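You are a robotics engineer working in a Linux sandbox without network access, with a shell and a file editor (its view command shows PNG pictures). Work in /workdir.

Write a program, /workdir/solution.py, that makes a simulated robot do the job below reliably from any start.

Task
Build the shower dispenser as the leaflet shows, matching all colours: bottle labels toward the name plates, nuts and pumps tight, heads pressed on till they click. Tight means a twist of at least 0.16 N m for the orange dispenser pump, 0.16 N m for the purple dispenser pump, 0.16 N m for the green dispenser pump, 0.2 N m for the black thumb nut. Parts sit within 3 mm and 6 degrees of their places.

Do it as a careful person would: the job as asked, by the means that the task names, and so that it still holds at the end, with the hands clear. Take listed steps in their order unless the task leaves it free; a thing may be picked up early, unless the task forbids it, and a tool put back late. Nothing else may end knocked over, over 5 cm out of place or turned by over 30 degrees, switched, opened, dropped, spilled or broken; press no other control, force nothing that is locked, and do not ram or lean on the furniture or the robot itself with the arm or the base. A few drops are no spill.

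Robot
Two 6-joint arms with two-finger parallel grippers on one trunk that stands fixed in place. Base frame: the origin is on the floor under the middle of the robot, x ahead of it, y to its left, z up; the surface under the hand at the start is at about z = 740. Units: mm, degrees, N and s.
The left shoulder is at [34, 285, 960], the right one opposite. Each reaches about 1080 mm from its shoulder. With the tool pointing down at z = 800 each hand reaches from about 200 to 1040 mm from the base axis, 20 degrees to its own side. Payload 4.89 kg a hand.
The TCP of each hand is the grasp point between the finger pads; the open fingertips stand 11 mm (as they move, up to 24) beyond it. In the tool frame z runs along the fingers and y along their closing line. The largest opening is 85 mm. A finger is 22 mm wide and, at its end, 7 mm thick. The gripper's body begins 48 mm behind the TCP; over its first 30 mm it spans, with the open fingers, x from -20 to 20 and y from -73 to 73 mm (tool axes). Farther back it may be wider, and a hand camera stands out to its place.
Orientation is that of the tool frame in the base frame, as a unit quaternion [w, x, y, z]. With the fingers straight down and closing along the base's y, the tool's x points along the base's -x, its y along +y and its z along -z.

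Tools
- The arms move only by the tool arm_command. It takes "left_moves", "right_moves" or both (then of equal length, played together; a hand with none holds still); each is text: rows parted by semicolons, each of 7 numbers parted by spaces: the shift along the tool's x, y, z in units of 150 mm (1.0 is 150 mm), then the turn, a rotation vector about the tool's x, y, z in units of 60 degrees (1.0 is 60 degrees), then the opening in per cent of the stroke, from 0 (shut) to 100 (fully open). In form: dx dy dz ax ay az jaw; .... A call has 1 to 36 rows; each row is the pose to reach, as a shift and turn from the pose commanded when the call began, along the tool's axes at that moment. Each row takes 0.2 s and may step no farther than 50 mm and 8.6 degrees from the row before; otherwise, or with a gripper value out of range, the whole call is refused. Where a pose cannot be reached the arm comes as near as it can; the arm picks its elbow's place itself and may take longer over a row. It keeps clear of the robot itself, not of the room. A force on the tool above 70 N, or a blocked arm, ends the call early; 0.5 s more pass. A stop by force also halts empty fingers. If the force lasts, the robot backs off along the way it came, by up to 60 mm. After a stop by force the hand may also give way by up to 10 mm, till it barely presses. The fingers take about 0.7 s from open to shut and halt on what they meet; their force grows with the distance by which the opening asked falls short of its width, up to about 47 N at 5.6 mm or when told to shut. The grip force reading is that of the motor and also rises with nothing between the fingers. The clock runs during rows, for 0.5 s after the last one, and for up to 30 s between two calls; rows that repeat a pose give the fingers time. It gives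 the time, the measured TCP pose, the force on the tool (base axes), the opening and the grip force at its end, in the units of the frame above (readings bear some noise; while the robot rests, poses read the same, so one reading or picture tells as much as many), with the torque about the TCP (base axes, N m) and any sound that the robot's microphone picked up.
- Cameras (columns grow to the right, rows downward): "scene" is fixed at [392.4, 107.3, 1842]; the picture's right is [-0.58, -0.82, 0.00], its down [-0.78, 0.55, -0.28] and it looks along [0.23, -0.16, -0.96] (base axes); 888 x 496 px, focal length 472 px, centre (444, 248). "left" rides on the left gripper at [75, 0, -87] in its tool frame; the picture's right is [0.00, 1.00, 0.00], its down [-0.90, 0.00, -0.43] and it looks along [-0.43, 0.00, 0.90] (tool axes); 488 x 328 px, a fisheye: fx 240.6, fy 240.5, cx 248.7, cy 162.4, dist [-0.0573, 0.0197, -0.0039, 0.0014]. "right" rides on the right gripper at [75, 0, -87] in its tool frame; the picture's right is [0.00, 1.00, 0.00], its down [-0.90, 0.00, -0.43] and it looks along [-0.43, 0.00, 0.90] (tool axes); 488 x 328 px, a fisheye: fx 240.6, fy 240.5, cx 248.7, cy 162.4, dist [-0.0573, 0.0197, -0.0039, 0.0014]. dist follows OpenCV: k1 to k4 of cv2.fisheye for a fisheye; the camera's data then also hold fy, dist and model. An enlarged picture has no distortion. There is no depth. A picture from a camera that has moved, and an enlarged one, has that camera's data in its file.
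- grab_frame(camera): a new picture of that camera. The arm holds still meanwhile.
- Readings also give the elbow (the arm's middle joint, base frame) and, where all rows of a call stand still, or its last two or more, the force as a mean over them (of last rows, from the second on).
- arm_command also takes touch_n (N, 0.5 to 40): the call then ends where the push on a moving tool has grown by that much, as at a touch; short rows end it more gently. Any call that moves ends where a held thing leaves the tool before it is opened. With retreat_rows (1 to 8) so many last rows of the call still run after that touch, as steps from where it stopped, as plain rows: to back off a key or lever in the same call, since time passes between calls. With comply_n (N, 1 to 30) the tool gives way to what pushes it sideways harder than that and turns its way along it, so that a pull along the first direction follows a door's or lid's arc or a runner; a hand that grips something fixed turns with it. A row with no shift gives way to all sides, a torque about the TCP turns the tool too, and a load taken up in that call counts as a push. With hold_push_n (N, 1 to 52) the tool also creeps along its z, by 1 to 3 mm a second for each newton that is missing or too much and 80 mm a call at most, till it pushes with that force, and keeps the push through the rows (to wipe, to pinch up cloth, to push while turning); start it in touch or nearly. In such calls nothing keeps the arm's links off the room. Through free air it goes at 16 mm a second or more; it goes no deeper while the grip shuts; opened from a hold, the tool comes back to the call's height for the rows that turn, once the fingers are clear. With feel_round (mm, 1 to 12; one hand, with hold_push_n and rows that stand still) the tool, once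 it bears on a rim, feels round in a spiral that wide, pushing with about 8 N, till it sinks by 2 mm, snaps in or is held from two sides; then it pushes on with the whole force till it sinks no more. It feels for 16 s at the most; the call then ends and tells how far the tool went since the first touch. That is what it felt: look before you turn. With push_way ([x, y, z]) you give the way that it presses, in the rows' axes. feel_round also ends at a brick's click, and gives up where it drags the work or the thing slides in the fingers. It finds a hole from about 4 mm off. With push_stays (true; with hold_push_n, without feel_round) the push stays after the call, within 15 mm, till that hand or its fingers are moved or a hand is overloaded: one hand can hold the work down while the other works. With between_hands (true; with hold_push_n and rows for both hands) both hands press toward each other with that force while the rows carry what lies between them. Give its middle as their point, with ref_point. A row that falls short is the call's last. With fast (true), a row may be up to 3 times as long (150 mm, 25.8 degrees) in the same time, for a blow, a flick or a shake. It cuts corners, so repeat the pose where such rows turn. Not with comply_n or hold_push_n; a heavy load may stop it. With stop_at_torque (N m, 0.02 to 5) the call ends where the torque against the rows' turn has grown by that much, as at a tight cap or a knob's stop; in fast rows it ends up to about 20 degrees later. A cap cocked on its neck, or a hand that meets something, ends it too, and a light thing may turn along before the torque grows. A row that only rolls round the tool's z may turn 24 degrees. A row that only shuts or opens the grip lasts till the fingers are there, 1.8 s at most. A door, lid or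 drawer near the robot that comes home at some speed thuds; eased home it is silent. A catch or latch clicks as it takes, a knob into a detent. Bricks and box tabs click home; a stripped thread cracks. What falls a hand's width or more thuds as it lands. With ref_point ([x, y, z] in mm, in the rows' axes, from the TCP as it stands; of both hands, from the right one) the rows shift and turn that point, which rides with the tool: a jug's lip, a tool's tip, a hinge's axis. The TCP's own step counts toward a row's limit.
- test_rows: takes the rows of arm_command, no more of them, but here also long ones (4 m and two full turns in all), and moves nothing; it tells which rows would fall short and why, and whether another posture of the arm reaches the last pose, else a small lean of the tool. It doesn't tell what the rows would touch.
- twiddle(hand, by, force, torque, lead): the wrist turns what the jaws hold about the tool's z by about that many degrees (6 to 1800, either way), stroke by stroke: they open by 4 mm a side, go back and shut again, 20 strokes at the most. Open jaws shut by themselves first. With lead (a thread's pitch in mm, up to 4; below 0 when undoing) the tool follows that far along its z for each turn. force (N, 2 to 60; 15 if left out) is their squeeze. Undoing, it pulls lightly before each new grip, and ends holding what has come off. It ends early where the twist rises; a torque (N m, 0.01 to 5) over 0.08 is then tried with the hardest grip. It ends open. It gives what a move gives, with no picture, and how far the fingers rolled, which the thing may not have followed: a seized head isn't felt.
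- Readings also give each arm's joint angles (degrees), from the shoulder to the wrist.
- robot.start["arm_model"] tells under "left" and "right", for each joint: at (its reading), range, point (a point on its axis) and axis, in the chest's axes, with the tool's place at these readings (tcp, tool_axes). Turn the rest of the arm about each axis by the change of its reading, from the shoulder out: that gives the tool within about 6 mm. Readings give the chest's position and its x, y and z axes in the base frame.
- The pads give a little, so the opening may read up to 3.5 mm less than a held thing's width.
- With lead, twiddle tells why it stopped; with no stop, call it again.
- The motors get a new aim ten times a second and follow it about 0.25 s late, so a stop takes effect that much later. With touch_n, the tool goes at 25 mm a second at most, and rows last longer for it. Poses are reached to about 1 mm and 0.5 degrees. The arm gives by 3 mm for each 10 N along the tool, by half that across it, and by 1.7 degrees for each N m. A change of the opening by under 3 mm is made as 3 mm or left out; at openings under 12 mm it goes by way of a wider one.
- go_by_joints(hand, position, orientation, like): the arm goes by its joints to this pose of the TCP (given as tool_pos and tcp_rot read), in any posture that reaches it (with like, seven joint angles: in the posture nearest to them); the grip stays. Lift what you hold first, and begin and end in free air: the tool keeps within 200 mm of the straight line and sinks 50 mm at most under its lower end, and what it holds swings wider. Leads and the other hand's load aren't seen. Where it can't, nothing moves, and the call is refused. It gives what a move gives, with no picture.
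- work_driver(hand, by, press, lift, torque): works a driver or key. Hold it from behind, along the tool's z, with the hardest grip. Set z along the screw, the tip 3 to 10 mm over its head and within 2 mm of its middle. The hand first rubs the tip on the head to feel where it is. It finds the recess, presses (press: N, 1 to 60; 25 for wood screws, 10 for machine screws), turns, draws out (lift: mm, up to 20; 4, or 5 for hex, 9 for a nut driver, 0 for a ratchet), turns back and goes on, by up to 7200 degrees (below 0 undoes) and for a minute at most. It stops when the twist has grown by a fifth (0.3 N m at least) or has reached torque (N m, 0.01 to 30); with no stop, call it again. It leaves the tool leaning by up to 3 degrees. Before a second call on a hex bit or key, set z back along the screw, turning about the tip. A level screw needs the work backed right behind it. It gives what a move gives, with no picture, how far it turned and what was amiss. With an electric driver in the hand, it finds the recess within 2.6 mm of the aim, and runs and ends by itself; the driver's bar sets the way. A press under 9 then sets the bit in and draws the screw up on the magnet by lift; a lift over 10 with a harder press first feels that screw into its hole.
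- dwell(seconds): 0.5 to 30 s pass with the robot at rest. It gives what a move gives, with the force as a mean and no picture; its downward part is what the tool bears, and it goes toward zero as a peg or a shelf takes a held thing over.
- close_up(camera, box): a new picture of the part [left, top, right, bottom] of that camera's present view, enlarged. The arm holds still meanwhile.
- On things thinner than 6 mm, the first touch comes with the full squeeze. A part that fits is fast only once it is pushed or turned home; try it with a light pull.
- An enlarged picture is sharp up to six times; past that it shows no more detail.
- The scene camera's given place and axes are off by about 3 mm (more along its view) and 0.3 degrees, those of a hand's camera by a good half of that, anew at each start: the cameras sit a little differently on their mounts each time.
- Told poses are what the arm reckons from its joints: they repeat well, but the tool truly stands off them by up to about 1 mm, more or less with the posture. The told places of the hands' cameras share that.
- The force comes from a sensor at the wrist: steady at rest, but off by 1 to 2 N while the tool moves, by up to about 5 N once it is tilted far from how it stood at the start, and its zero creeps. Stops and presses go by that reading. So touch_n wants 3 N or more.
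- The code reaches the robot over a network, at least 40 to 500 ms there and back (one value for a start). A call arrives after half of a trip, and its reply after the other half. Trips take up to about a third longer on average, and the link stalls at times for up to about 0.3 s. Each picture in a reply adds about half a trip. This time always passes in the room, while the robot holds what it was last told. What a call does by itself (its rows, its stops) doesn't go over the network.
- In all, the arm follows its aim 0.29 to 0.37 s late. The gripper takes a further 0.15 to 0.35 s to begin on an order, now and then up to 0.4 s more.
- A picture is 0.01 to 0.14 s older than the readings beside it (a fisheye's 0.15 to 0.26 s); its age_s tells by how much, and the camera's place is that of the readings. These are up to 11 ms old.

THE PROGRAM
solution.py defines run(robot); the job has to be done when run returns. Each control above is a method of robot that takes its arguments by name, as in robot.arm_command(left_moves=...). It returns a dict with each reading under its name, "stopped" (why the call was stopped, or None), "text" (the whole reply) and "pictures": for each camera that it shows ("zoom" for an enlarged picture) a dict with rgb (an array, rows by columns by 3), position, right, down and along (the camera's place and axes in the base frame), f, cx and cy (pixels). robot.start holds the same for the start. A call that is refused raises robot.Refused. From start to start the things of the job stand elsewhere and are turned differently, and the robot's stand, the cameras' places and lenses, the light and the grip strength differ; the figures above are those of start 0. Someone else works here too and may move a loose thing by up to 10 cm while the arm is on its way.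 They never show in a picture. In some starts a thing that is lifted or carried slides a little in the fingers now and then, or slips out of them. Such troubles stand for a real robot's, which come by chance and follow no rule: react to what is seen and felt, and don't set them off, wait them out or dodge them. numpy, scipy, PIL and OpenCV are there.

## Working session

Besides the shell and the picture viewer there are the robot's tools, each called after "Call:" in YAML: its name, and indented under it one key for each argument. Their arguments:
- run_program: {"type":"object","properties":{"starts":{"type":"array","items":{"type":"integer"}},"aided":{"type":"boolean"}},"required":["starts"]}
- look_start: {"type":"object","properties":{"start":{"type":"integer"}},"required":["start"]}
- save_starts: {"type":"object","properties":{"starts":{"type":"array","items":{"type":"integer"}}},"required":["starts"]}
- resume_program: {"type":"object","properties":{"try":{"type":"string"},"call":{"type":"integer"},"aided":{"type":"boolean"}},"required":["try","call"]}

Start 0 reads:
clock: 0.0
left_tool_pos: [526.3, 192.9, 1080.9]
left_tcp_rot: [0.0, 0.0, 1.0, 0.0]
left_ft_force: [0.0, 0.0, 0.0]
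left_ft_torque: [0.0, 0.0, 0.0]
left_gripper_width: 85.3
left_finger_force: 0.1
left_joint angles: [11.0, 1.8, 0.0, 97.2, 99.0, 90.0, 11.0]
left_elbow: [72.0, 411.0, 1385.1]
right_tool_pos: [547.6, -336.7, 1097.9]
right_tcp_rot: [0.0, 0.0, 1.0, 0.0]
right_ft_force: [0.0, 0.0, 0.0]
right_ft_torque: [0.0, 0.0, 0.0]
right_gripper_width: 85.3
right_finger_force: 0.0
right_joint angles: [-6.0, -1.8, 0.0, 98.4, 96.6, 90.0, -6.0]
right_elbow: [47.0, -412.1, 1385.1]
chest position: [-0.0, -0.1, 959.9]
chest axes: [[1.0, -0.0002, 0.0], [0.0002, 1.0, 0.0], [0.0, 0.0, 1.0]]
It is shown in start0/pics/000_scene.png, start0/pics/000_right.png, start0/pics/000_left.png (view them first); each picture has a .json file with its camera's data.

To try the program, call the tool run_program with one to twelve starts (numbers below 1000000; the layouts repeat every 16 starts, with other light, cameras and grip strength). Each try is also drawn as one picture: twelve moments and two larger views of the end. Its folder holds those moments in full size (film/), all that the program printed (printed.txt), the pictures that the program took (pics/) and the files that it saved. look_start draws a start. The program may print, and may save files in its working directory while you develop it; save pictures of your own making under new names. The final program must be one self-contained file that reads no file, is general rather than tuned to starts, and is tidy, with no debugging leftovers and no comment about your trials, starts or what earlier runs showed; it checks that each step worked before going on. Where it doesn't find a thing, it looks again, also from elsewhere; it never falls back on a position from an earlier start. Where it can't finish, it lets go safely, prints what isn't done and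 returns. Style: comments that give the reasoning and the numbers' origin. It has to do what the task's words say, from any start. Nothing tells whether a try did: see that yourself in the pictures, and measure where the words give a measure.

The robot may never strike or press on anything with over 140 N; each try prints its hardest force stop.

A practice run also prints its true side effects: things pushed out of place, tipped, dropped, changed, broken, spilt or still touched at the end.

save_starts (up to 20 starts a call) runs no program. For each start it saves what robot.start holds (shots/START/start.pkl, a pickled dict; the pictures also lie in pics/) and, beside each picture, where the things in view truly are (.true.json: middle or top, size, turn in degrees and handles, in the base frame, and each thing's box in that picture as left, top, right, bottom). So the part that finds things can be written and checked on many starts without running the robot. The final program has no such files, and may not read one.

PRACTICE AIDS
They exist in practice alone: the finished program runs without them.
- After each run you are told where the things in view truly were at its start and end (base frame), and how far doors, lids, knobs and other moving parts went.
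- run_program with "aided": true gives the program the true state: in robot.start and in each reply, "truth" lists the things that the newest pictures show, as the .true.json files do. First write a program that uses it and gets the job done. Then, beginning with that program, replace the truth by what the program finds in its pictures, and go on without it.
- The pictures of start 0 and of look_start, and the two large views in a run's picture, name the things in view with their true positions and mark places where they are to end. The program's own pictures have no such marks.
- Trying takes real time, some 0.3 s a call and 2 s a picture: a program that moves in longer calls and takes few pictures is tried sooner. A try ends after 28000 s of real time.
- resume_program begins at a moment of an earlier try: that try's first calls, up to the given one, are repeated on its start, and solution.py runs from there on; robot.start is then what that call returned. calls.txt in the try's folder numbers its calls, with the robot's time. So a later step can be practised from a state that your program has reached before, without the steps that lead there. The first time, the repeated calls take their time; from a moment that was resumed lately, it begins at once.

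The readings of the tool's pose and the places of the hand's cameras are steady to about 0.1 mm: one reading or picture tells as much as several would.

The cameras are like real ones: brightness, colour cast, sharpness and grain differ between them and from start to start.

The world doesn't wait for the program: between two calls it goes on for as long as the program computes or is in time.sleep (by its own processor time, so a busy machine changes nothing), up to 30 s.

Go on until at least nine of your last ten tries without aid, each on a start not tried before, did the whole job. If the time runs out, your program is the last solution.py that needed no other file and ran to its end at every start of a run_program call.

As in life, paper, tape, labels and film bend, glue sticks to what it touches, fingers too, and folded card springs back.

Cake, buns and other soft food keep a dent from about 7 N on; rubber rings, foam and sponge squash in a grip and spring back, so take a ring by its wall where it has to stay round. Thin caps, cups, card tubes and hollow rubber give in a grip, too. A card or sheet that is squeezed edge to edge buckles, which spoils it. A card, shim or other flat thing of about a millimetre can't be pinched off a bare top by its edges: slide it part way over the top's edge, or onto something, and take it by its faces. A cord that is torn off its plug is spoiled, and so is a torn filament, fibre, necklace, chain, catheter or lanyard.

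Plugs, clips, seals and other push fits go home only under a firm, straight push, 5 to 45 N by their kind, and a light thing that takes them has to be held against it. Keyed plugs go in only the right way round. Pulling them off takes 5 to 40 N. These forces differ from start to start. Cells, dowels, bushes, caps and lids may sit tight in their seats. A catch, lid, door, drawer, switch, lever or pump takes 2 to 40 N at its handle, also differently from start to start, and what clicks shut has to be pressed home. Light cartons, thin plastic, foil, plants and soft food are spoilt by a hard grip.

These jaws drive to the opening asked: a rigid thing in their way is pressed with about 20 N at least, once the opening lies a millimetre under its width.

```bash
cd /workdir; ls -laR . | head -50; for f in start0/pics/*.json; do echo $f; cat $f; echo; done; nproc; free -g; python3 -c "import cv2,scipy,numpy,sys;print(cv2.__version__,scipy.__version__,numpy.__version__,sys.version)"
```

```text
.:
total 16
drwxr-xr-x  4 agent agent 4096 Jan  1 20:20 .
drwxr-xr-x 22 root  root  4096 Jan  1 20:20 ..
drwxr-xr-x  2 agent agent 4096 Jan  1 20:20 pics
drwxr-xr-x  3 agent agent 4096 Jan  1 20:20 start0

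./pics:
total 8
drwxr-xr-x 2 agent agent 4096 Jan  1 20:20 .
drwxr-xr-x 4 agent agent 4096 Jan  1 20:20 ..

./start0:
total 12
drwxr-xr-x 3 agent agent 4096 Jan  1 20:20 .
drwxr-xr-x 4 agent agent 4096 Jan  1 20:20 ..
drwxr-xr-x 2 agent agent 4096 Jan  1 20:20 pics

./start0/pics:
total 1112
drwxr-xr-x 2 agent agent   4096 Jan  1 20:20 .
drwxr-xr-x 3 agent agent   4096 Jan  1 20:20 ..
-rw-r--r-- 1 agent agent    271 Jan  1  1970 000_left.json
-rw-r--r-- 1 agent agent 226017 Jan  1  1970 000_left.png
-rw-r--r-- 1 agent agent    273 Jan  1  1970 000_right.json
-rw-r--r-- 1 agent agent 247110 Jan  1  1970 000_right.png
-rw-r--r-- 1 agent agent    197 Jan  1  1970 000_scene.json
-rw-r--r-- 1 agent agent 635927 Jan  1  1970 000_scene.png
start0/pics/000_left.json
{"position": [451.1, 194.3, 1168.7], "right": [0.0022, 1.0, -0.0007], "down": [0.9031, -0.0016, 0.4295], "along": [0.4295, -0.0016, -0.9031], "f": 240.6, "cx": 248.7, "cy": 162.4, "fy": 240.5, "dist": [-0.0573, 0.0197, -0.0039, 0.0014], "model": "fisheye", "age_s": 0.25}
start0/pics/000_right.json
{"position": [471.5, -336.0, 1185.2], "right": [0.0018, 1.0, -0.0016], "down": [0.9028, -0.0009, 0.4301], "along": [0.4301, -0.0022, -0.9028], "f": 240.6, "cx": 248.7, "cy": 162.4, "fy": 240.5, "dist": [-0.0573, 0.0197, -0.0039, 0.0014], "model": "fisheye", "age_s": 0.182}
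start0/pics/000_scene.json
{"position": [392.4, 107.3, 1842.0], "right": [-0.5778, -0.8162, 0.0], "down": [-0.7827, 0.5541, -0.2836], "along": [0.2315, -0.1639, -0.9589], "f": 472.0, "cx": 444.0, "cy": 248.0, "age_s": 0.107}
2
               total        used        free      shared  buff/cache   available
Mem:               3           0           3           0           0           3
Swap:              0           0           0
4.12.0 1.16.1 2.3.5 3.13.15 (main, Aug  5 2026, 12:25:43) [GCC 15.3.0]
```

View /workdir/start0/pics/000_scene.png

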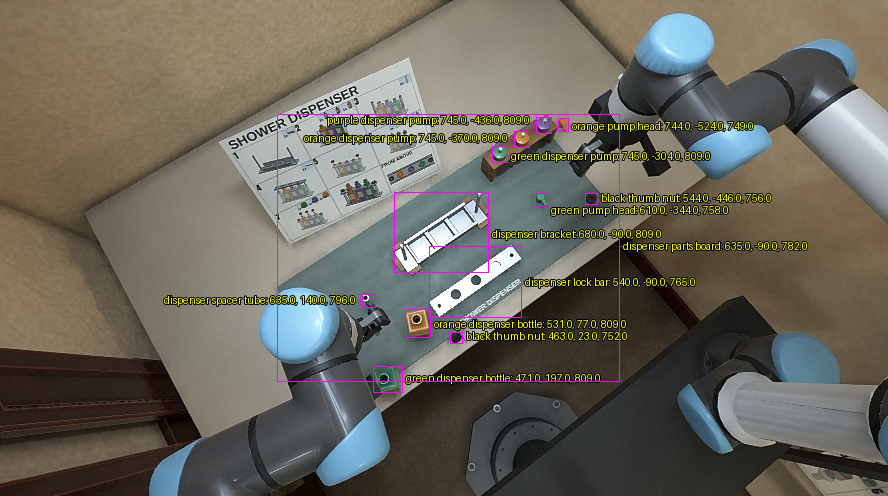

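View /workdir/start0/pics/000_right.png

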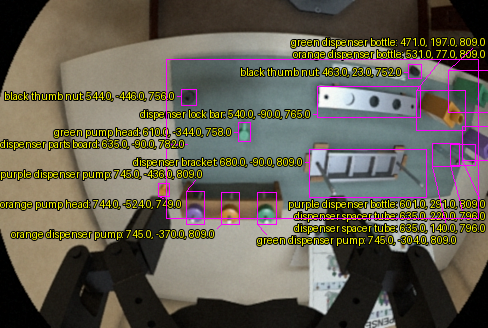

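View /workdir/start0/pics/000_left.png

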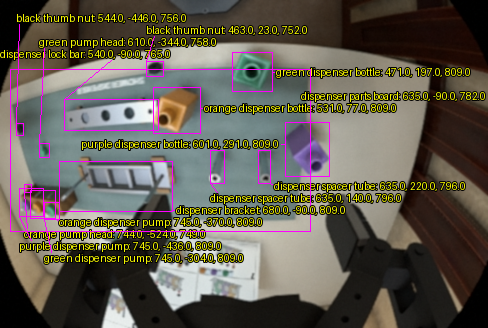

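Call:
save_starts:
  starts: [0,1,2,3,4,5,6,7,8,9,10,11,12,13,14,15]

```text
shots/0: start.pkl, pics/000_scene.true.json, pics/000_right.true.json, pics/000_left.true.json
shots/1: start.pkl, pics/000_scene.true.json, pics/000_right.true.json, pics/000_left.true.json
shots/2: start.pkl, pics/000_scene.true.json, pics/000_right.true.json, pics/000_left.true.json
shots/3: start.pkl, pics/000_scene.true.json, pics/000_right.true.json, pics/000_left.true.json
shots/4: start.pkl, pics/000_scene.true.json, pics/000_right.true.json, pics/000_left.true.json
shots/5: start.pkl, pics/000_scene.true.json, pics/000_right.true.json, pics/000_left.true.json
shots/6: start.pkl, pics/000_scene.true.json, pics/000_right.true.json, pics/000_left.true.json
shots/7: start.pkl, pics/000_scene.true.json, pics/000_right.true.json, pics/000_left.true.json
shots/8: start.pkl, pics/000_scene.true.json, pics/000_right.true.json, pics/000_left.true.json
shots/9: start.pkl, pics/000_scene.true.json, pics/000_right.true.json, pics/000_left.true.json
shots/10: start.pkl, pics/000_scene.true.json, pics/000_right.true.json, pics/000_left.true.json
shots/11: start.pkl, pics/000_scene.true.json, pics/000_right.true.json, pics/000_left.true.json
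shots/12: start.pkl, pics/000_scene.true.json, pics/000_right.true.json, pics/000_left.true.json
shots/13: start.pkl, pics/000_scene.true.json, pics/000_right.true.json, pics/000_left.true.json
shots/14: start.pkl, pics/000_scene.true.json, pics/000_right.true.json, pics/000_left.true.json
shots/15: start.pkl, pics/000_scene.true.json, pics/000_right.true.json, pics/000_left.true.json
```

```bash
cd /workdir; cat > solution.py <<'E'
import pickle
def run(robot):
    print(robot.start.keys())
    print(robot.start.get('text'))
    print(robot.start.get('truth'))
    print(dir(robot))
    r=robot.close_up(camera='scene', box=[210,50,450,250])
    print(r['text']); print({k:(v.shape if hasattr(v,'shape') else v) for k,v in r['pictures']['zoom'].items()})
    for b in ([220,110,330,200],[300,70,410,160],[250,160,360,250],[330,130,440,220],[380,180,530,330],[470,100,610,220],[340,280,480,400]):
        r=robot.close_up(camera='scene', box=b)
E
```

```text
(no output)
```

Call:
run_program:
  starts: [0]
  aided: true

```text
start 0: the program ran to its end; ended at 1 s after 8 calls; force stops 0; side effects: none; picture: runs/002_start0/film.png
truly, at the start (base frame, mm): orange dispenser bottle middle [531.0, 77.0, 809.0], turned 67.0 degrees; purple dispenser bottle middle [601.0, 291.0, 809.0], turned 132.0 degrees; green dispenser bottle middle [471.0, 197.0, 809.0], turned -111.0 degrees; dispenser spacer tube middle [635.0, 220.0, 796.0], turned -90.0 degrees; dispenser spacer tube middle [635.0, 140.0, 796.0], turned -90.0 degrees; dispenser lock bar middle [540.0, -90.0, 765.0], turned -90.0 degrees; orange dispenser pump middle [745.0, -370.0, 809.0], turned -90.0 degrees; orange pump head middle [744.0, -524.0, 749.0], turned -120.0 degrees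; purple dispenser pump middle [745.0, -436.0, 809.0], turned -90.0 degrees; green dispenser pump middle [745.0, -304.0, 809.0], turned -90.0 degrees; green pump head middle [610.0, -344.0, 758.0], turned -95.0 degrees; black thumb nut middle [463.0, 23.0, 752.0], turned 31.0 degrees; black thumb nut middle [544.0, -446.0, 756.0], turned 134.0 degrees; dispenser parts board middle [635.0, -90.0, 782.0], turned -90.0 degrees; dispenser bracket middle [680.0, -90.0, 809.0], turned -90.0 degrees
truly, at the end (base frame, mm): orange dispenser bottle middle [531.0, 77.0, 809.0], turned 67.0 degrees; purple dispenser bottle middle [601.0, 291.0, 809.0], turned 132.0 degrees; green dispenser bottle middle [471.0, 197.0, 809.0], turned -111.0 degrees; dispenser spacer tube middle [635.0, 220.0, 796.0], turned -90.0 degrees; dispenser spacer tube middle [635.0, 140.0, 796.0], turned -90.0 degrees; dispenser lock bar middle [540.0, -90.0, 765.0], turned -90.0 degrees; orange dispenser pump middle [745.0, -370.0, 809.0], turned -90.0 degrees; orange pump head middle [744.0, -524.0, 749.0], turned -120.0 degrees; purple dispenser pump middle [745.0, -436.0, 809.0], turned -90.0 degrees; green dispenser pump middle [745.0, -304.0, 809.0], turned -90.0 degrees; green pump head middle [610.0, -344.0, 758.0], turned -95.0 degrees; black thumb nut middle [463.0, 23.0, 752.0], turned 31.0 degrees; black thumb nut middle [544.0, -446.0, 756.0], turned 134.0 degrees; dispenser parts board middle [635.0, -90.0, 782.0], turned -90.0 degrees; dispenser bracket middle [680.0, -90.0, 809.0], turned -90.0 degrees
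: 0, 'foot_top_z': [749.0, 869.0]}, {'name': 'dispenser spacer tube', 'centre': [635.0, 220.0, 796.0], 'size': [15.0, 15.0, 95.0], 'yaw': -90.0, 'tilt': 0, 'foot_top_z': [749.0, 844.0]}, {'name': 'dispenser spacer tube', 'centre': [635.0, 140.0, 796.0], 'size': [15.0, 15.0, 95.0], 'yaw': -90.0, 'tilt': 0, 'foot_top_z': [749.0, 844.0]}, {'name': 'dispenser lock bar', 'centre': [540.0, -90.0, 765.0], 'size': [236.0, 40.0, 8.0], 'yaw': -90.0, 'tilt': 0, 'foot_top_z': [761.0, 769.0]}, {'name': 'orange dispenser pump', 'centre': [745.0, -370.0, 809.0], 'size': [33.0, 33.0, 100.0], 'yaw': -90.0, 'tilt': 0, 'foot_top_z': [759.0, 859.0]}, {'name': 'orange pump head', 'centre': [744.0, -524.0, 749.0], 'size': [21.0, 36.0, 19.0], 'yaw': -120.0, 'tilt': 0, 'foot_top_z': [740.0, 759.0]}, {'name': 'purple dispenser pump', 'centre': [745.0, -436.0, 809.0], 'size': [33.0, 33.0, 100.0], 'yaw': -90.0, 'tilt': 0, 'foot_top_z': [759.0, 859.0]}, {'name': 'green dispenser pump', 'centre': [745.0, -304.0, 809.0], 'size': [33.0, 33.0, 100.0], 'yaw': -90.0, 'tilt': 0, 'foot_top_z': [759.0, 859.0]}, {'name': 'green pump head', 'centre': [610.0, -344.0, 758.0], 'size': [21.0, 36.0, 19.0], 'yaw': -95.0, 'tilt': 0, 'foot_top_z': [749.0, 768.0]}, {'name': 'black thumb nut', 'centre': [463.0, 23.0, 752.0], 'size': [26.0, 26.0, 14.0], 'yaw': 31.0, 'tilt': 55, 'foot_top_z': [734.0, 769.0]}, {'name': 'black thumb nut', 'centre': [544.0, -446.0, 756.0], 'size': [26.0, 26.0, 14.0], 'yaw': 134.0, 'tilt': 0, 'foot_top_z': [749.0, 763.0]}, {'name': 'dispenser parts board', 'centre': [635.0, -90.0, 782.0], 'size': [780.0, 330.0, 85.0], 'yaw': -90.0, 'tilt': 0, 'foot_top_z': [740.0, 825.0]}, {'name': 'dispenser bracket', 'centre': [680.0, -90.0, 809.0], 'size': [236.0, 60.0, 121.0], 'yaw': -90.0, 'tilt': 0, 'foot_top_z':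 [749.0, 870.0]}]
['Refused', '__class__', '__copy__', '__deepcopy__', '__delattr__', '__dict__', '__dir__', '__doc__', '__eq__', '__firstlineno__', '__format__', '__ge__', '__getattr__', '__getattribute__', '__getstate__', '__gt__', '__hash__', '__init__', '__init_subclass__', '__le__', '__lt__', '__module__', '__ne__', '__new__', '__reduce__', '__reduce_ex__', '__repr__', '__setattr__', '__sizeof__', '__static_attributes__', '__str__', '__subclasshook__', '__weakref__', '_answer', '_n', 'start']
2.48 times; it has an f, cx and cy of its own
{'position': (3,), 'right': (3,), 'down': (3,), 'along': (3,), 'f': 1170.6, 'cx': 726.7, 'cy': 491.0, 'age_s': 0.08, 'rgb': (496, 888, 3)}
```

```bash
cd /workdir; ls -R runs | head -60; cat runs/002_start0/printed.txt | head -60 | cut -c1-1500; cat runs/002_start0/calls.txt; cat shots/0/pics/000_scene.true.json | head -c 1500
```

```text
runs:
002_start0

runs/002_start0:
calls.txt
film
film.png
pics
printed.txt
solution.py

runs/002_start0/film:
00_0s.png
01_0s.png
02_0s.png
03_0s.png
04_0s.png
05_0s.png
06_1s.png
07_1s.png
08_1s.png
09_1s.png
10_1s.png
11_1s.png

runs/002_start0/pics:
000_left.json
000_left.png
000_right.json
000_right.png
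000_scene.json
000_scene.png
001_zoom.json
001_zoom.png
002_zoom.json
002_zoom.png
003_zoom.json
003_zoom.png
004_zoom.json
004_zoom.png
005_zoom.json
005_zoom.png
006_zoom.json
006_zoom.png
007_zoom.json
007_zoom.png
008_zoom.json
008_zoom.png
dict_keys(['stopped', 'text', 'clock', 'left_tool_pos', 'left_tcp_rot', 'left_ft_force', 'left_ft_torque', 'left_gripper_width', 'left_finger_force', 'left_joint angles', 'left_elbow', 'right_tool_pos', 'right_tcp_rot', 'right_ft_force', 'right_ft_torque', 'right_gripper_width', 'right_finger_force', 'right_joint angles', 'right_elbow', 'chest position', 'chest axes', 'truth', 'pictures', 'arm_model'])
clock: 0.0
left_tool_pos: [526.3, 192.9, 1080.9]
left_tcp_rot: [0.0, 0.0, 1.0, 0.0]
left_ft_force: [0.0, 0.0, 0.0]
left_ft_torque: [0.0, 0.0, 0.0]
left_gripper_width: 85.3
left_finger_force: 0.1
left_joint angles: [11.0, 1.8, 0.0, 97.2, 99.0, 90.0, 11.0]
left_elbow: [72.0, 411.0, 1385.1]
right_tool_pos: [547.6, -336.7, 1097.9]
right_tcp_rot: [0.0, 0.0, 1.0, 0.0]
right_ft_force: [0.0, 0.0, 0.0]
right_ft_torque: [0.0, 0.0, 0.0]
right_gripper_width: 85.3
right_finger_force: 0.0
right_joint angles: [-6.0, -1.8, 0.0, 98.4, 96.6, 90.0, -6.0]
right_elbow: [47.0, -412.1, 1385.1]
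chest position: [-0.0, -0.1, 959.9]
chest axes: [[1.0, -0.0002, 0.0], [0.0002, 1.0, 0.0], [0.0, 0.0, 1.0]]
[{'name': 'orange dispenser bottle', 'centre': [531.0, 77.0, 809.0], 'size': [44.0, 44.0, 120.0], 'yaw': 67.0, 'tilt': 0, 'foot_top_z': [749.0, 869.0]}, {'name': 'purple dispenser bottle', 'centre': [601.0, 291.0, 809.0], 'size': [44.0, 44.0, 120.0], 'yaw': 132.0, 'tilt': 0, 'foot_top_z': [749.0, 869.0]}, {'name': 'green dispenser bottle', 'centre': [471.0, 197.0, 809.0], 'size': [44.0, 44.0, 120.0], 'yaw': -111.0, 'tilt': 0, 'foot_top_z': [749.0, 869.0]}, {'name': 'dispenser spacer tube', 'centre': [635.0, 220.0, 796.0], 'size': [15.0, 15.0, 95.0], 'yaw': -90.0, 'tilt': 0, 'foot_top_z': [749.0, 844.0]}, {'name': 'dispenser spacer tube', 'centre': [635.0, 140.0, 796.0], 'size': [15.0, 15.0, 95.0], 'yaw': -90.0, 'tilt': 0, 'foot_top_z': [749.0, 844.0]}, {'name': 'dispenser lock bar', 'centre': [540.0, -90.0, 765.0], 'size': [236.0, 40.0, 8.0], 'yaw': -90.0, 'tilt': 0, 'foot_top_z': [761.0, 769.0]}, {'name': 'orange dispenser pump', 'centre': [745.0, -370.0, 809.0], 'size': [33.0, 33.0, 100.0], 'yaw': -90.0, 'tilt': 0, 'foot_top_z': [759.0, 859.0]}, {'name': 'orange pump head', 'centre': [744.0, -524.0, 749.0], 'size': [21.0, 36.0, 19.0], 'yaw': -120.0, 'tilt': 0, 'foot_top_z': [740.0, 759.0]}, {'name': 'purple dispenser pump', 'centre': [745.0, -436.0, 809.0], 'size': [33.0, 33.0, 100.0], 'yaw': -90.0, 'tilt': 0, 'foot_top_z': [759.0, 859.0]}, {'name': 'green dispenser pump', 'centre': [745.0, -304.0, 809.0], 'size': [33.0, 33.0, 100.0], 'yaw': -90.0, 'tilt': 0, 'foot_top_z': 
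['Refused', '__class__', '__copy__', '__deepcopy__', '__delattr__', '__dict__', '__dir__', '__doc__', '__eq__', '__firstlineno__', '__format__', '__ge__', '__getattr__', '__getattribute__', '__getstate__', '__gt__', '__hash__', '__init__', '__init_subclass__', '__le__', '__lt__', '__module__', '__ne__', '__new__', '__reduce__', '__reduce_ex__', '__repr__', '__setattr__', '__sizeof__', '__static_attributes__', '__str__', '__subclasshook__', '__weakref__', '_answer', '_n', 'start']
2.48 times; it has an f, cx and cy of its own
{'position': (3,), 'right': (3,), 'down': (3,), 'along': (3,), 'f': 1170.6, 'cx': 726.7, 'cy': 491.0, 'age_s': 0.08, 'rgb': (496, 888, 3)}
1 0.0 s close_up
2 0.1 s close_up
3 0.2 s close_up
4 0.3 s close_up
5 0.4 s close_up
6 0.5 s close_up
7 0.6 s close_up
8 0.7 s close_up
{"time_s": 0.0, "things": [{"name": "orange dispenser bottle", "centre": [531.0, 77.0, 809.0], "size": [44.0, 44.0, 120.0], "yaw": 67.0, "tilt": 0, "foot_top_z": [749.0, 869.0], "box": [405, 309, 430, 337]}, {"name": "purple dispenser bottle", "centre": [601.0, 291.0, 809.0], "size": [44.0, 44.0, 120.0], "yaw": 132.0, "tilt": 0, "foot_top_z": [749.0, 869.0]}, {"name": "green dispenser bottle", "centre": [471.0, 197.0, 809.0], "size": [44.0, 44.0, 120.0], "yaw": -111.0, "tilt": 0, "foot_top_z": [749.0, 869.0], "box": [373, 366, 402, 392]}, {"name": "dispenser spacer tube", "centre": [635.0, 220.0, 796.0], "size": [15.0, 15.0, 95.0], "yaw": -90.0, "tilt": 0, "foot_top_z": [749.0, 844.0]}, {"name": "dispenser spacer tube", "centre": [635.0, 140.0, 796.0], "size": [15.0, 15.0, 95.0], "yaw": -90.0, "tilt": 0, "foot_top_z": [749.0, 844.0], "box": [362, 294, 375, 307]}, {"name": "dispenser lock bar", "centre": [540.0, -90.0, 765.0], "size": [236.0, 40.0, 8.0], "yaw": -90.0, "tilt": 0, "foot_top_z":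 [761.0, 769.0], "box": [429, 246, 521, 317]}, {"name": "orange dispenser pump", "centre": [745.0, -370.0, 809.0], "size": [33.0, 33.0, 100.0], "yaw": -90.0, "tilt": 0, "foot_top_z": [759.0, 859.0], "box": [514, 131, 529, 147]}, {"name": "orange pump head", "centre": [744.0, -524.0, 749.0], "size": [21.0, 36.0, 19.0], "yaw": -120.0, "tilt": 0, "foot_top_z": [740.0, 759.0], "box": [558, 118, 568, 131]}, {"name": "purple dispenser pump", "centre": [745.0, -436.0, 809.0], "size": [33.0, 33.0,
```

View /workdir/runs/002_start0/pics/001_zoom.png

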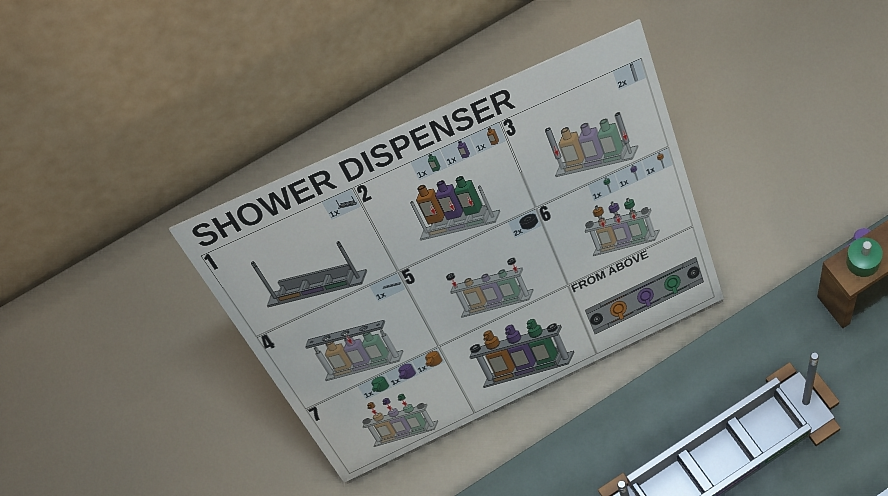

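View /workdir/runs/002_start0/film.png

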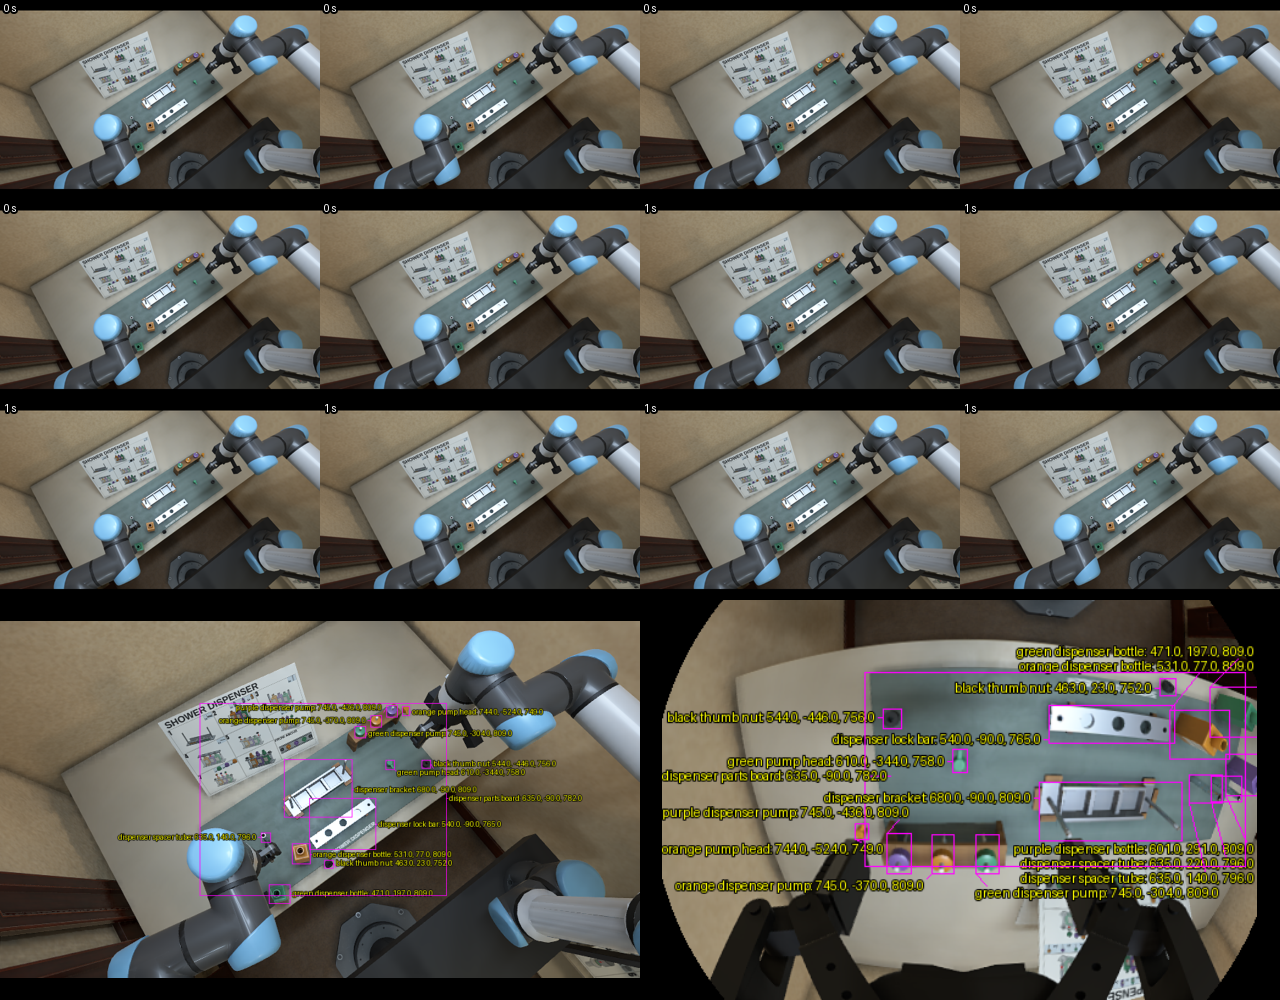

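View /workdir/runs/002_start0/pics/006_zoom.png

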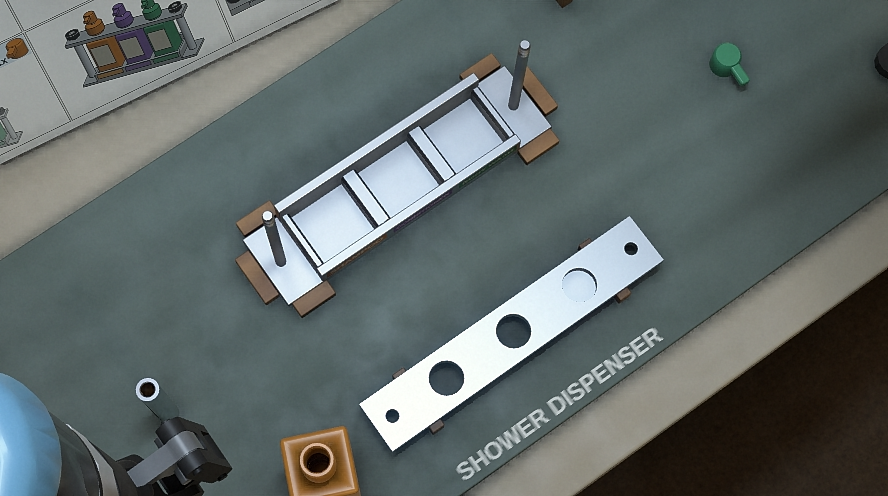

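```bash
cd /workdir; python3 - <<'E'
import json,pickle
for s in range(16):
    d={}
    for c in ('scene','left','right'):
        for t in json.load(open(f'shots/{s}/pics/000_{c}.true.json'))['things']:
            d[(t['name'],tuple(t['centre']))]=t
    st=pickle.load(open(f'shots/{s}/start.pkl','rb'))
    p=st['pictures']['scene']
    print('---',s,st['left_tool_pos'],st['right_tool_pos'],st['chest position'],p['position'],p['f'],p['rgb'].shape)
    for k in sorted(d):
        t=d[k]; print('   ',t['name'].replace('dispenser ',''),[int(x) for x in t['centre']],int(t['yaw']),t['tilt'] or '', end=';')
    print()
E
python3 - <<'E'
from PIL import Image
for k in range(2):
    im=Image.new('RGB',(888*2,496*4))
    for i in range(8):
        im.paste(Image.open(f'/workdir/shots/{k*8+i}/pics/000_scene.png'),((i%2)*888,(i//2)*496))
    im.save(f'/tmp/m{k}.png')
E
```

```text
--- 0 [526.3, 192.9, 1080.9] [547.6, -336.7, 1097.9] [-0.0, -0.1, 959.9] [ 392.4  107.3 1842. ] 472.0 (496, 888, 3)
    black thumb nut [463, 23, 752] 31 55;    black thumb nut [544, -446, 756] 134 ;    bracket [680, -90, 809] -90 ;    lock bar [540, -90, 765] -90 ;    parts board [635, -90, 782] -90 ;    spacer tube [635, 140, 796] -90 ;    spacer tube [635, 220, 796] -90 ;    green bottle [471, 197, 809] -111 ;    green pump [745, -304, 809] -90 ;    green pump head [610, -344, 758] -95 ;    orange bottle [531, 77, 809] 67 ;    orange pump [745, -370, 809] -90 ;    orange pump head [744, -524, 749] -120 ;    purple bottle [601, 291, 809] 132 ;    purple pump [745, -436, 809] -90 ;
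--- 1 [526.3, 192.8, 1020.8] [708.3, -299.9, 1015.3] [0.1, -0.0, 959.9] [ 275.3 -213.7 1824.9] 681.4 (496, 888, 3)
    black thumb nut [575, -355, 756] 167 ;    black thumb nut [689, 310, 756] -21 ;    bracket [680, -40, 809] -90 ;    lock bar [540, -40, 765] -90 ;    parts board [635, -40, 782] -90 ;    spacer tube [635, 190, 796] -90 ;    spacer tube [635, 270, 796] -90 ;    green bottle [553, 303, 809] -14 ;    green pump [745, -254, 809] -90 ;    green pump head [744, -462, 749] 26 ;    orange bottle [599, 127, 809] 138 ;    orange pump [745, -320, 809] -90 ;    orange pump head [694, -377, 758] 25 ;    purple bottle [506, 232, 809] -9 ;    purple pump [745, -386, 809] -90 ;    purple pump head [478, -313, 758] -79 ;
--- 2 [677.6, 243.5, 1010.3] [601.1, -200.8, 1036.3] [0.0, 0.0, 960.0] [ 192.    63.5 1810.9] 596.6 (496, 888, 3)
    black thumb nut [535, -386, 756] 111 ;    black thumb nut [618, 310, 756] -7 ;    bracket [630, -40, 809] -90 ;    leaflet [907, -84, 873] -86 ;    lock bar [490, -40, 765] -90 ;    parts board [585, -40, 782] -90 ;    spacer tube [585, 190, 796] -90 ;    spacer tube [585, 270, 796] -90 ;    green bottle [554, 335, 809] -43 ;    green pump [695, -254, 809] -90 ;    green pump head [542, -293, 758] 71 ;    orange bottle [732, 143, 809] 47 ;    orange pump [695, -320, 809] -90 ;    purple bottle [484, 259, 809] 28 ;    purple pump [695, -386, 809] -90 ;    purple pump head [441, -372, 758] 172 ;
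--- 3 [638.7, 476.2, 1010.8] [550.3, -105.5, 1012.0] [0.1, 0.1, 960.0] [ 368.1  235.8 1895. ] 579.7 (496, 888, 3)
    black thumb nut [508, 394, 756] 82 ;    black thumb nut [647, -186, 756] -1 ;    bracket [680, 60, 809] -90 ;    lock bar [540, 60, 765] -90 ;    parts board [635, 60, 782] -90 ;    spacer tube [635, 290, 796] -90 ;    spacer tube [635, 370, 796] -90 ;    green bottle [784, 381, 809] 43 ;    green pump [745, -154, 809] -90 ;    green pump head [657, -371, 749] -136 ;    orange bottle [688, 261, 809] -11 ;    orange pump [745, -220, 809] -90 ;    orange pump head [586, -279, 758] 139 ;    purple bottle [722, 520, 762] 125 90;    purple pump [745, -286, 809] -90 ;    purple pump head [474, 27, 758] 27 ;
--- 4 [558.2, 204.8, 1001.8] [492.6, -267.8, 1083.2] [0.0, 0.0, 959.9] [ 478.8  -78.1 1829.1] 681.4 (496, 888, 3)
    black thumb nut [507, 71, 747] 69 ;    black thumb nut [564, -352, 756] -101 ;    bracket [730, -40, 809] -90 ;    lock bar [590, -40, 765] -90 ;    parts board [685, -40, 782] -90 ;    spacer tube [685, 190, 796] -90 ;    spacer tube [685, 270, 796] -90 ;    green bottle [798, 290, 809] -138 ;    green pump [795, -254, 809] -90 ;    green pump head [739, -480, 749] -54 ;    orange bottle [658, 107, 809] -95 ;    orange pump [795, -320, 809] -90 ;    orange pump head [621, -289, 758] -75 ;    purple bottle [640, 324, 809] -34 ;    purple pump [795, -386, 809] -90 ;    purple pump head [728, -268, 758] 0 ;
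--- 5 [699.8, 399.1, 1011.8] [582.7, -226.4, 1014.7] [0.0, -0.1, 959.9] [ 456.   134.8 1793.5] 521.8 (496, 888, 3)
    black thumb nut [555, 282, 752] -83 90;    black thumb nut [653, -319, 756] -81 ;    bracket [780, 10, 809] -90 ;    lock bar [640, 10, 765] -90 ;    parts board [735, 10, 782] -90 ;    spacer tube [735, 240, 796] -90 ;    spacer tube [735, 320, 796] -90 ;    green bottle [791, 281, 809] 116 ;    green pump [845, -204, 809] -90 ;    green pump head [631, -236, 758] 140 ;    orange bottle [629, 196, 809] -172 ;    orange pump [845, -270, 809] -90 ;    orange pump head [704, -330, 758] -90 ;    purple bottle [655, 339, 809] 52 ;    purple pump [845, -336, 809] -90 ;    purple pump head [566, -41, 749] 60 ;
--- 6 [521.9, 202.0, 1036.7] [507.4, -237.1, 1032.9] [0.1, -0.1, 959.8] [ 309.8  458.7 2149.9] 615.6 (496, 888, 3)
    black thumb nut [687, -285, 756] -174 ;    black thumb nut [767, 269, 756] -28 ;    bracket [680, -40, 809] -90 ;    lock bar [540, -40, 765] -90 ;    parts board [635, -40, 782] -90 ;    spacer tube [635, 190, 796] -90 ;    spacer tube [635, 270, 796] -90 ;    green bottle [471, 14, 809] 139 ;    green pump [745, -254, 809] -90 ;    green pump head [626, -472, 749] 162 ;    orange bottle [778, 121, 809] -90 ;    orange pump [745, -320, 809] -90 ;    orange pump head [679, -364, 758] -135 ;    purple bottle [695, 425, 762] 27 90;    purple pump [745, -386, 809] -90 ;    purple pump head [487, -381, 758] 127 ;
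--- 7 [556.3, 262.8, 1089.2] [636.3, -308.9, 1001.2] [0.1, 0.0, 960.1] [ 435.4  -89.6 1801.2] 528.4 (496, 888, 3)
    black thumb nut [486, 112, 756] -72 ;    black thumb nut [516, -241, 756] 79 ;    bracket [680, 10, 809] -90 ;    lock bar [540, 10, 765] -90 ;    parts board [635, 10, 782] -90 ;    spacer tube [635, 240, 796] -90 ;    spacer tube [635, 320, 796] -90 ;    green bottle [607, 371, 809] 81 ;    green pump [745, -204, 809] -90 ;    green pump head [640, -390, 749] -114 ;    orange bottle [639, 172, 809] 130 ;    orange pump [745, -270, 809] -90 ;    orange pump head [543, -312, 758] -49 ;    purple bottle [709, 375, 809] -173 ;    purple pump [745, -336, 809] -90 ;    purple pump head [609, -215, 758] -30 ;
--- 8 [596.1, 434.7, 1094.2] [630.2, -162.5, 1043.3] [-0.1, -0.1, 960.1] [ 226.9   29.  1728.1] 681.4 (496, 888, 3)
    black thumb nut [548, -296, 752] 175 90;    black thumb nut [631, 349, 756] -46 ;    bracket [630, 110, 809] -90 ;    lock bar [490, 110, 765] -90 ;    parts board [585, 110, 782] -90 ;    spacer tube [585, 340, 796] -90 ;    spacer tube [585, 420, 796] -90 ;    green bottle [445, 322, 809] 158 ;    green pump [695, -104, 809] -90 ;    green pump head [470, -267, 758] -8 ;    orange bottle [695, 305, 809] -90 ;    orange pump [695, -170, 809] -90 ;    orange pump head [632, -185, 758] -25 ;    purple bottle [643, 428, 809] -150 ;    purple pump [695, -236, 809] -90 ;    purple pump head [747, -134, 758] 90 ;
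--- 9 [652.8, 346.5, 1001.0] [508.4, -234.9, 1100.8] [0.0, 0.1, 959.9] [ 279.6  119.3 1825.6] 545.5 (496, 888, 3)
    black thumb nut [434, 164, 756] 9 ;    black thumb nut [482, -349, 756] -117 ;    bracket [630, -40, 809] -90 ;    lock bar [490, -40, 765] -90 ;    parts board [585, -40, 782] -90 ;    spacer tube [585, 190, 796] -90 ;    spacer tube [585, 270, 796] -90 ;    green bottle [502, 241, 809] 99 ;    green pump [695, -254, 809] -90 ;    green pump head [489, -296, 758] 37 ;    orange bottle [532, 141, 809] 9 ;    orange pump [695, -320, 809] -90 ;    orange pump head [588, -422, 758] -111 ;    purple bottle [817, 312, 762] 42 90;    purple pump [695, -386, 809] -90 ;    purple pump head [404, -137, 749] -111 39;
--- 10 [507.6, 238.0, 1102.9] [622.2, -204.5, 999.9] [0.0, -0.3, 959.9] [ 476.9 -138.1 1845. ] 530.0 (496, 888, 3)
    black thumb nut [648, -440, 749] 99 17;    black thumb nut [813, 230, 756] 115 ;    bracket [780, -40, 809] -90 ;    lock bar [640, -40, 765] -90 ;    parts board [735, -40, 782] -90 ;    spacer tube [735, 190, 796] -90 ;    spacer tube [735, 270, 796] -90 ;    green bottle [894, 333, 809] 114 ;    green pump [845, -254, 809] -90 ;    green pump head [806, -445, 749] -59 ;    orange bottle [794, 122, 809] 66 ;    orange pump [845, -320, 809] -90 ;    orange pump head [700, -407, 758] 9 ;    purple bottle [618, 304, 809] 164 ;    purple pump [845, -386, 809] -90 ;    purple pump head [578, -178, 758] -106 ;
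--- 11 [598.9, 259.2, 1040.6] [535.2, -166.5, 1082.2] [0.1, -0.0, 960.0] [ 227.1 -265.6 2146. ] 681.4 (496, 888, 3)
    black thumb nut [586, 269, 756] 33 ;    black thumb nut [618, -354, 756] -93 ;    bracket [680, 10, 809] -90 ;    lock bar [540, 10, 765] -90 ;    parts board [635, 10, 782] -90 ;    spacer tube [635, 240, 796] -90 ;    spacer tube [635, 320, 796] -90 ;    green bottle [548, 346, 809] 139 ;    green pump [745, -204, 809] -90 ;    green pump head [717, -422, 749] 146 ;    orange bottle [685, 213, 809] 106 ;    orange pump [745, -270, 809] -90 ;    orange pump head [558, -326, 758] -159 ;    purple bottle [693, 297, 809] -165 ;    purple pump [745, -336, 809] -90 ;    purple pump head [488, -209, 758] 84 ;
--- 12 [706.0, 255.9, 1004.5] [528.4, -312.2, 1069.3] [0.0, 0.1, 960.1] [ 327.4 -400.6 2135.6] 656.2 (496, 888, 3)
    black thumb nut [618, 184, 756] -50 ;    black thumb nut [800, -410, 756] -174 ;    bracket [780, -40, 809] -90 ;    lock bar [640, -40, 765] -90 ;    parts board [735, -40, 782] -90 ;    spacer tube [735, 190, 796] -90 ;    spacer tube [735, 270, 796] -90 ;    green bottle [839, 320, 809] -59 ;    green pump [845, -254, 809] -90 ;    green pump head [757, -357, 758] 101 ;    orange bottle [705, 68, 809] -19 ;    orange pump [845, -320, 809] -90 ;    orange pump head [774, -470, 749] -172 ;    purple bottle [750, 336, 809] 66 ;    purple pump [845, -386, 809] -90 ;    purple pump head [583, -379, 758] -81 ;
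--- 13 [574.0, 268.2, 1054.2] [618.9, -182.5, 1029.2] [-0.0, -0.1, 960.0] [ 225.4 -385.7 2127.6] 681.4 (496, 888, 3)
    black thumb nut [636, -370, 756] -48 ;    black thumb nut [666, 294, 756] -25 ;    bracket [780, -40, 809] -90 ;    lock bar [640, -40, 765] -90 ;    parts board [735, -40, 782] -90 ;    spacer tube [735, 190, 796] -90 ;    spacer tube [735, 270, 796] -90 ;    green bottle [605, 237, 809] 76 ;    green pump [845, -254, 809] -90 ;    green pump head [779, -440, 749] 3 90;    orange bottle [880, 132, 809] 35 ;    orange pump [845, -320, 809] -90 ;    orange pump head [845, -480, 749] -47 ;    purple bottle [841, 323, 809] 11 ;    purple pump [845, -386, 809] -90 ;    purple pump head [582, -156, 758] 134 ;
--- 14 [644.7, 335.4, 1040.8] [556.0, -249.5, 1051.2] [-0.1, 0.0, 960.1] [ 306.6   68.2 1833.7] 590.6 (496, 888, 3)
    black thumb nut [489, -273, 756] 117 ;    black thumb nut [627, 179, 756] -10 ;    bracket [630, -40, 809] -90 ;    lock bar [490, -40, 765] -90 ;    parts board [585, -40, 782] -90 ;    spacer tube [585, 190, 796] -90 ;    spacer tube [585, 270, 796] -90 ;    green bottle [825, 279, 762] 117 90;    green pump [695, -254, 809] -90 ;    green pump head [563, -479, 749] -57 ;    orange bottle [726, 143, 809] -80 ;    orange pump [695, -320, 809] -90 ;    orange pump head [615, -327, 758] 93 ;    purple bottle [634, 317, 809] 169 ;    purple pump [695, -386, 809] -90 ;    purple pump head [428, -265, 758] 160 ;
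--- 15 [627.3, 468.0, 1050.0] [618.9, -132.3, 1017.3] [0.2, 0.2, 960.1] [ 357.9  323.7 1814.5] 510.5 (496, 888, 3)
    black thumb nut [510, 197, 749] 109 18;    black thumb nut [627, -175, 756] 18 ;    bracket [730, 60, 809] -90 ;    lock bar [590, 60, 765] -90 ;    parts board [685, 60, 782] -90 ;    spacer tube [685, 290, 796] -90 ;    spacer tube [685, 370, 796] -90 ;    green bottle [784, 274, 809] -175 ;    green pump [795, -154, 809] -90 ;    green pump head [699, -286, 758] -60 ;    orange bottle [622, 243, 809] 65 ;    orange pump [795, -220, 809] -90 ;    orange pump head [798, -340, 749] -98 ;    purple bottle [619, 433, 809] 103 ;    purple pump [795, -286, 809] -90 ;    purple pump head [511, 56, 749] 48 ;
```

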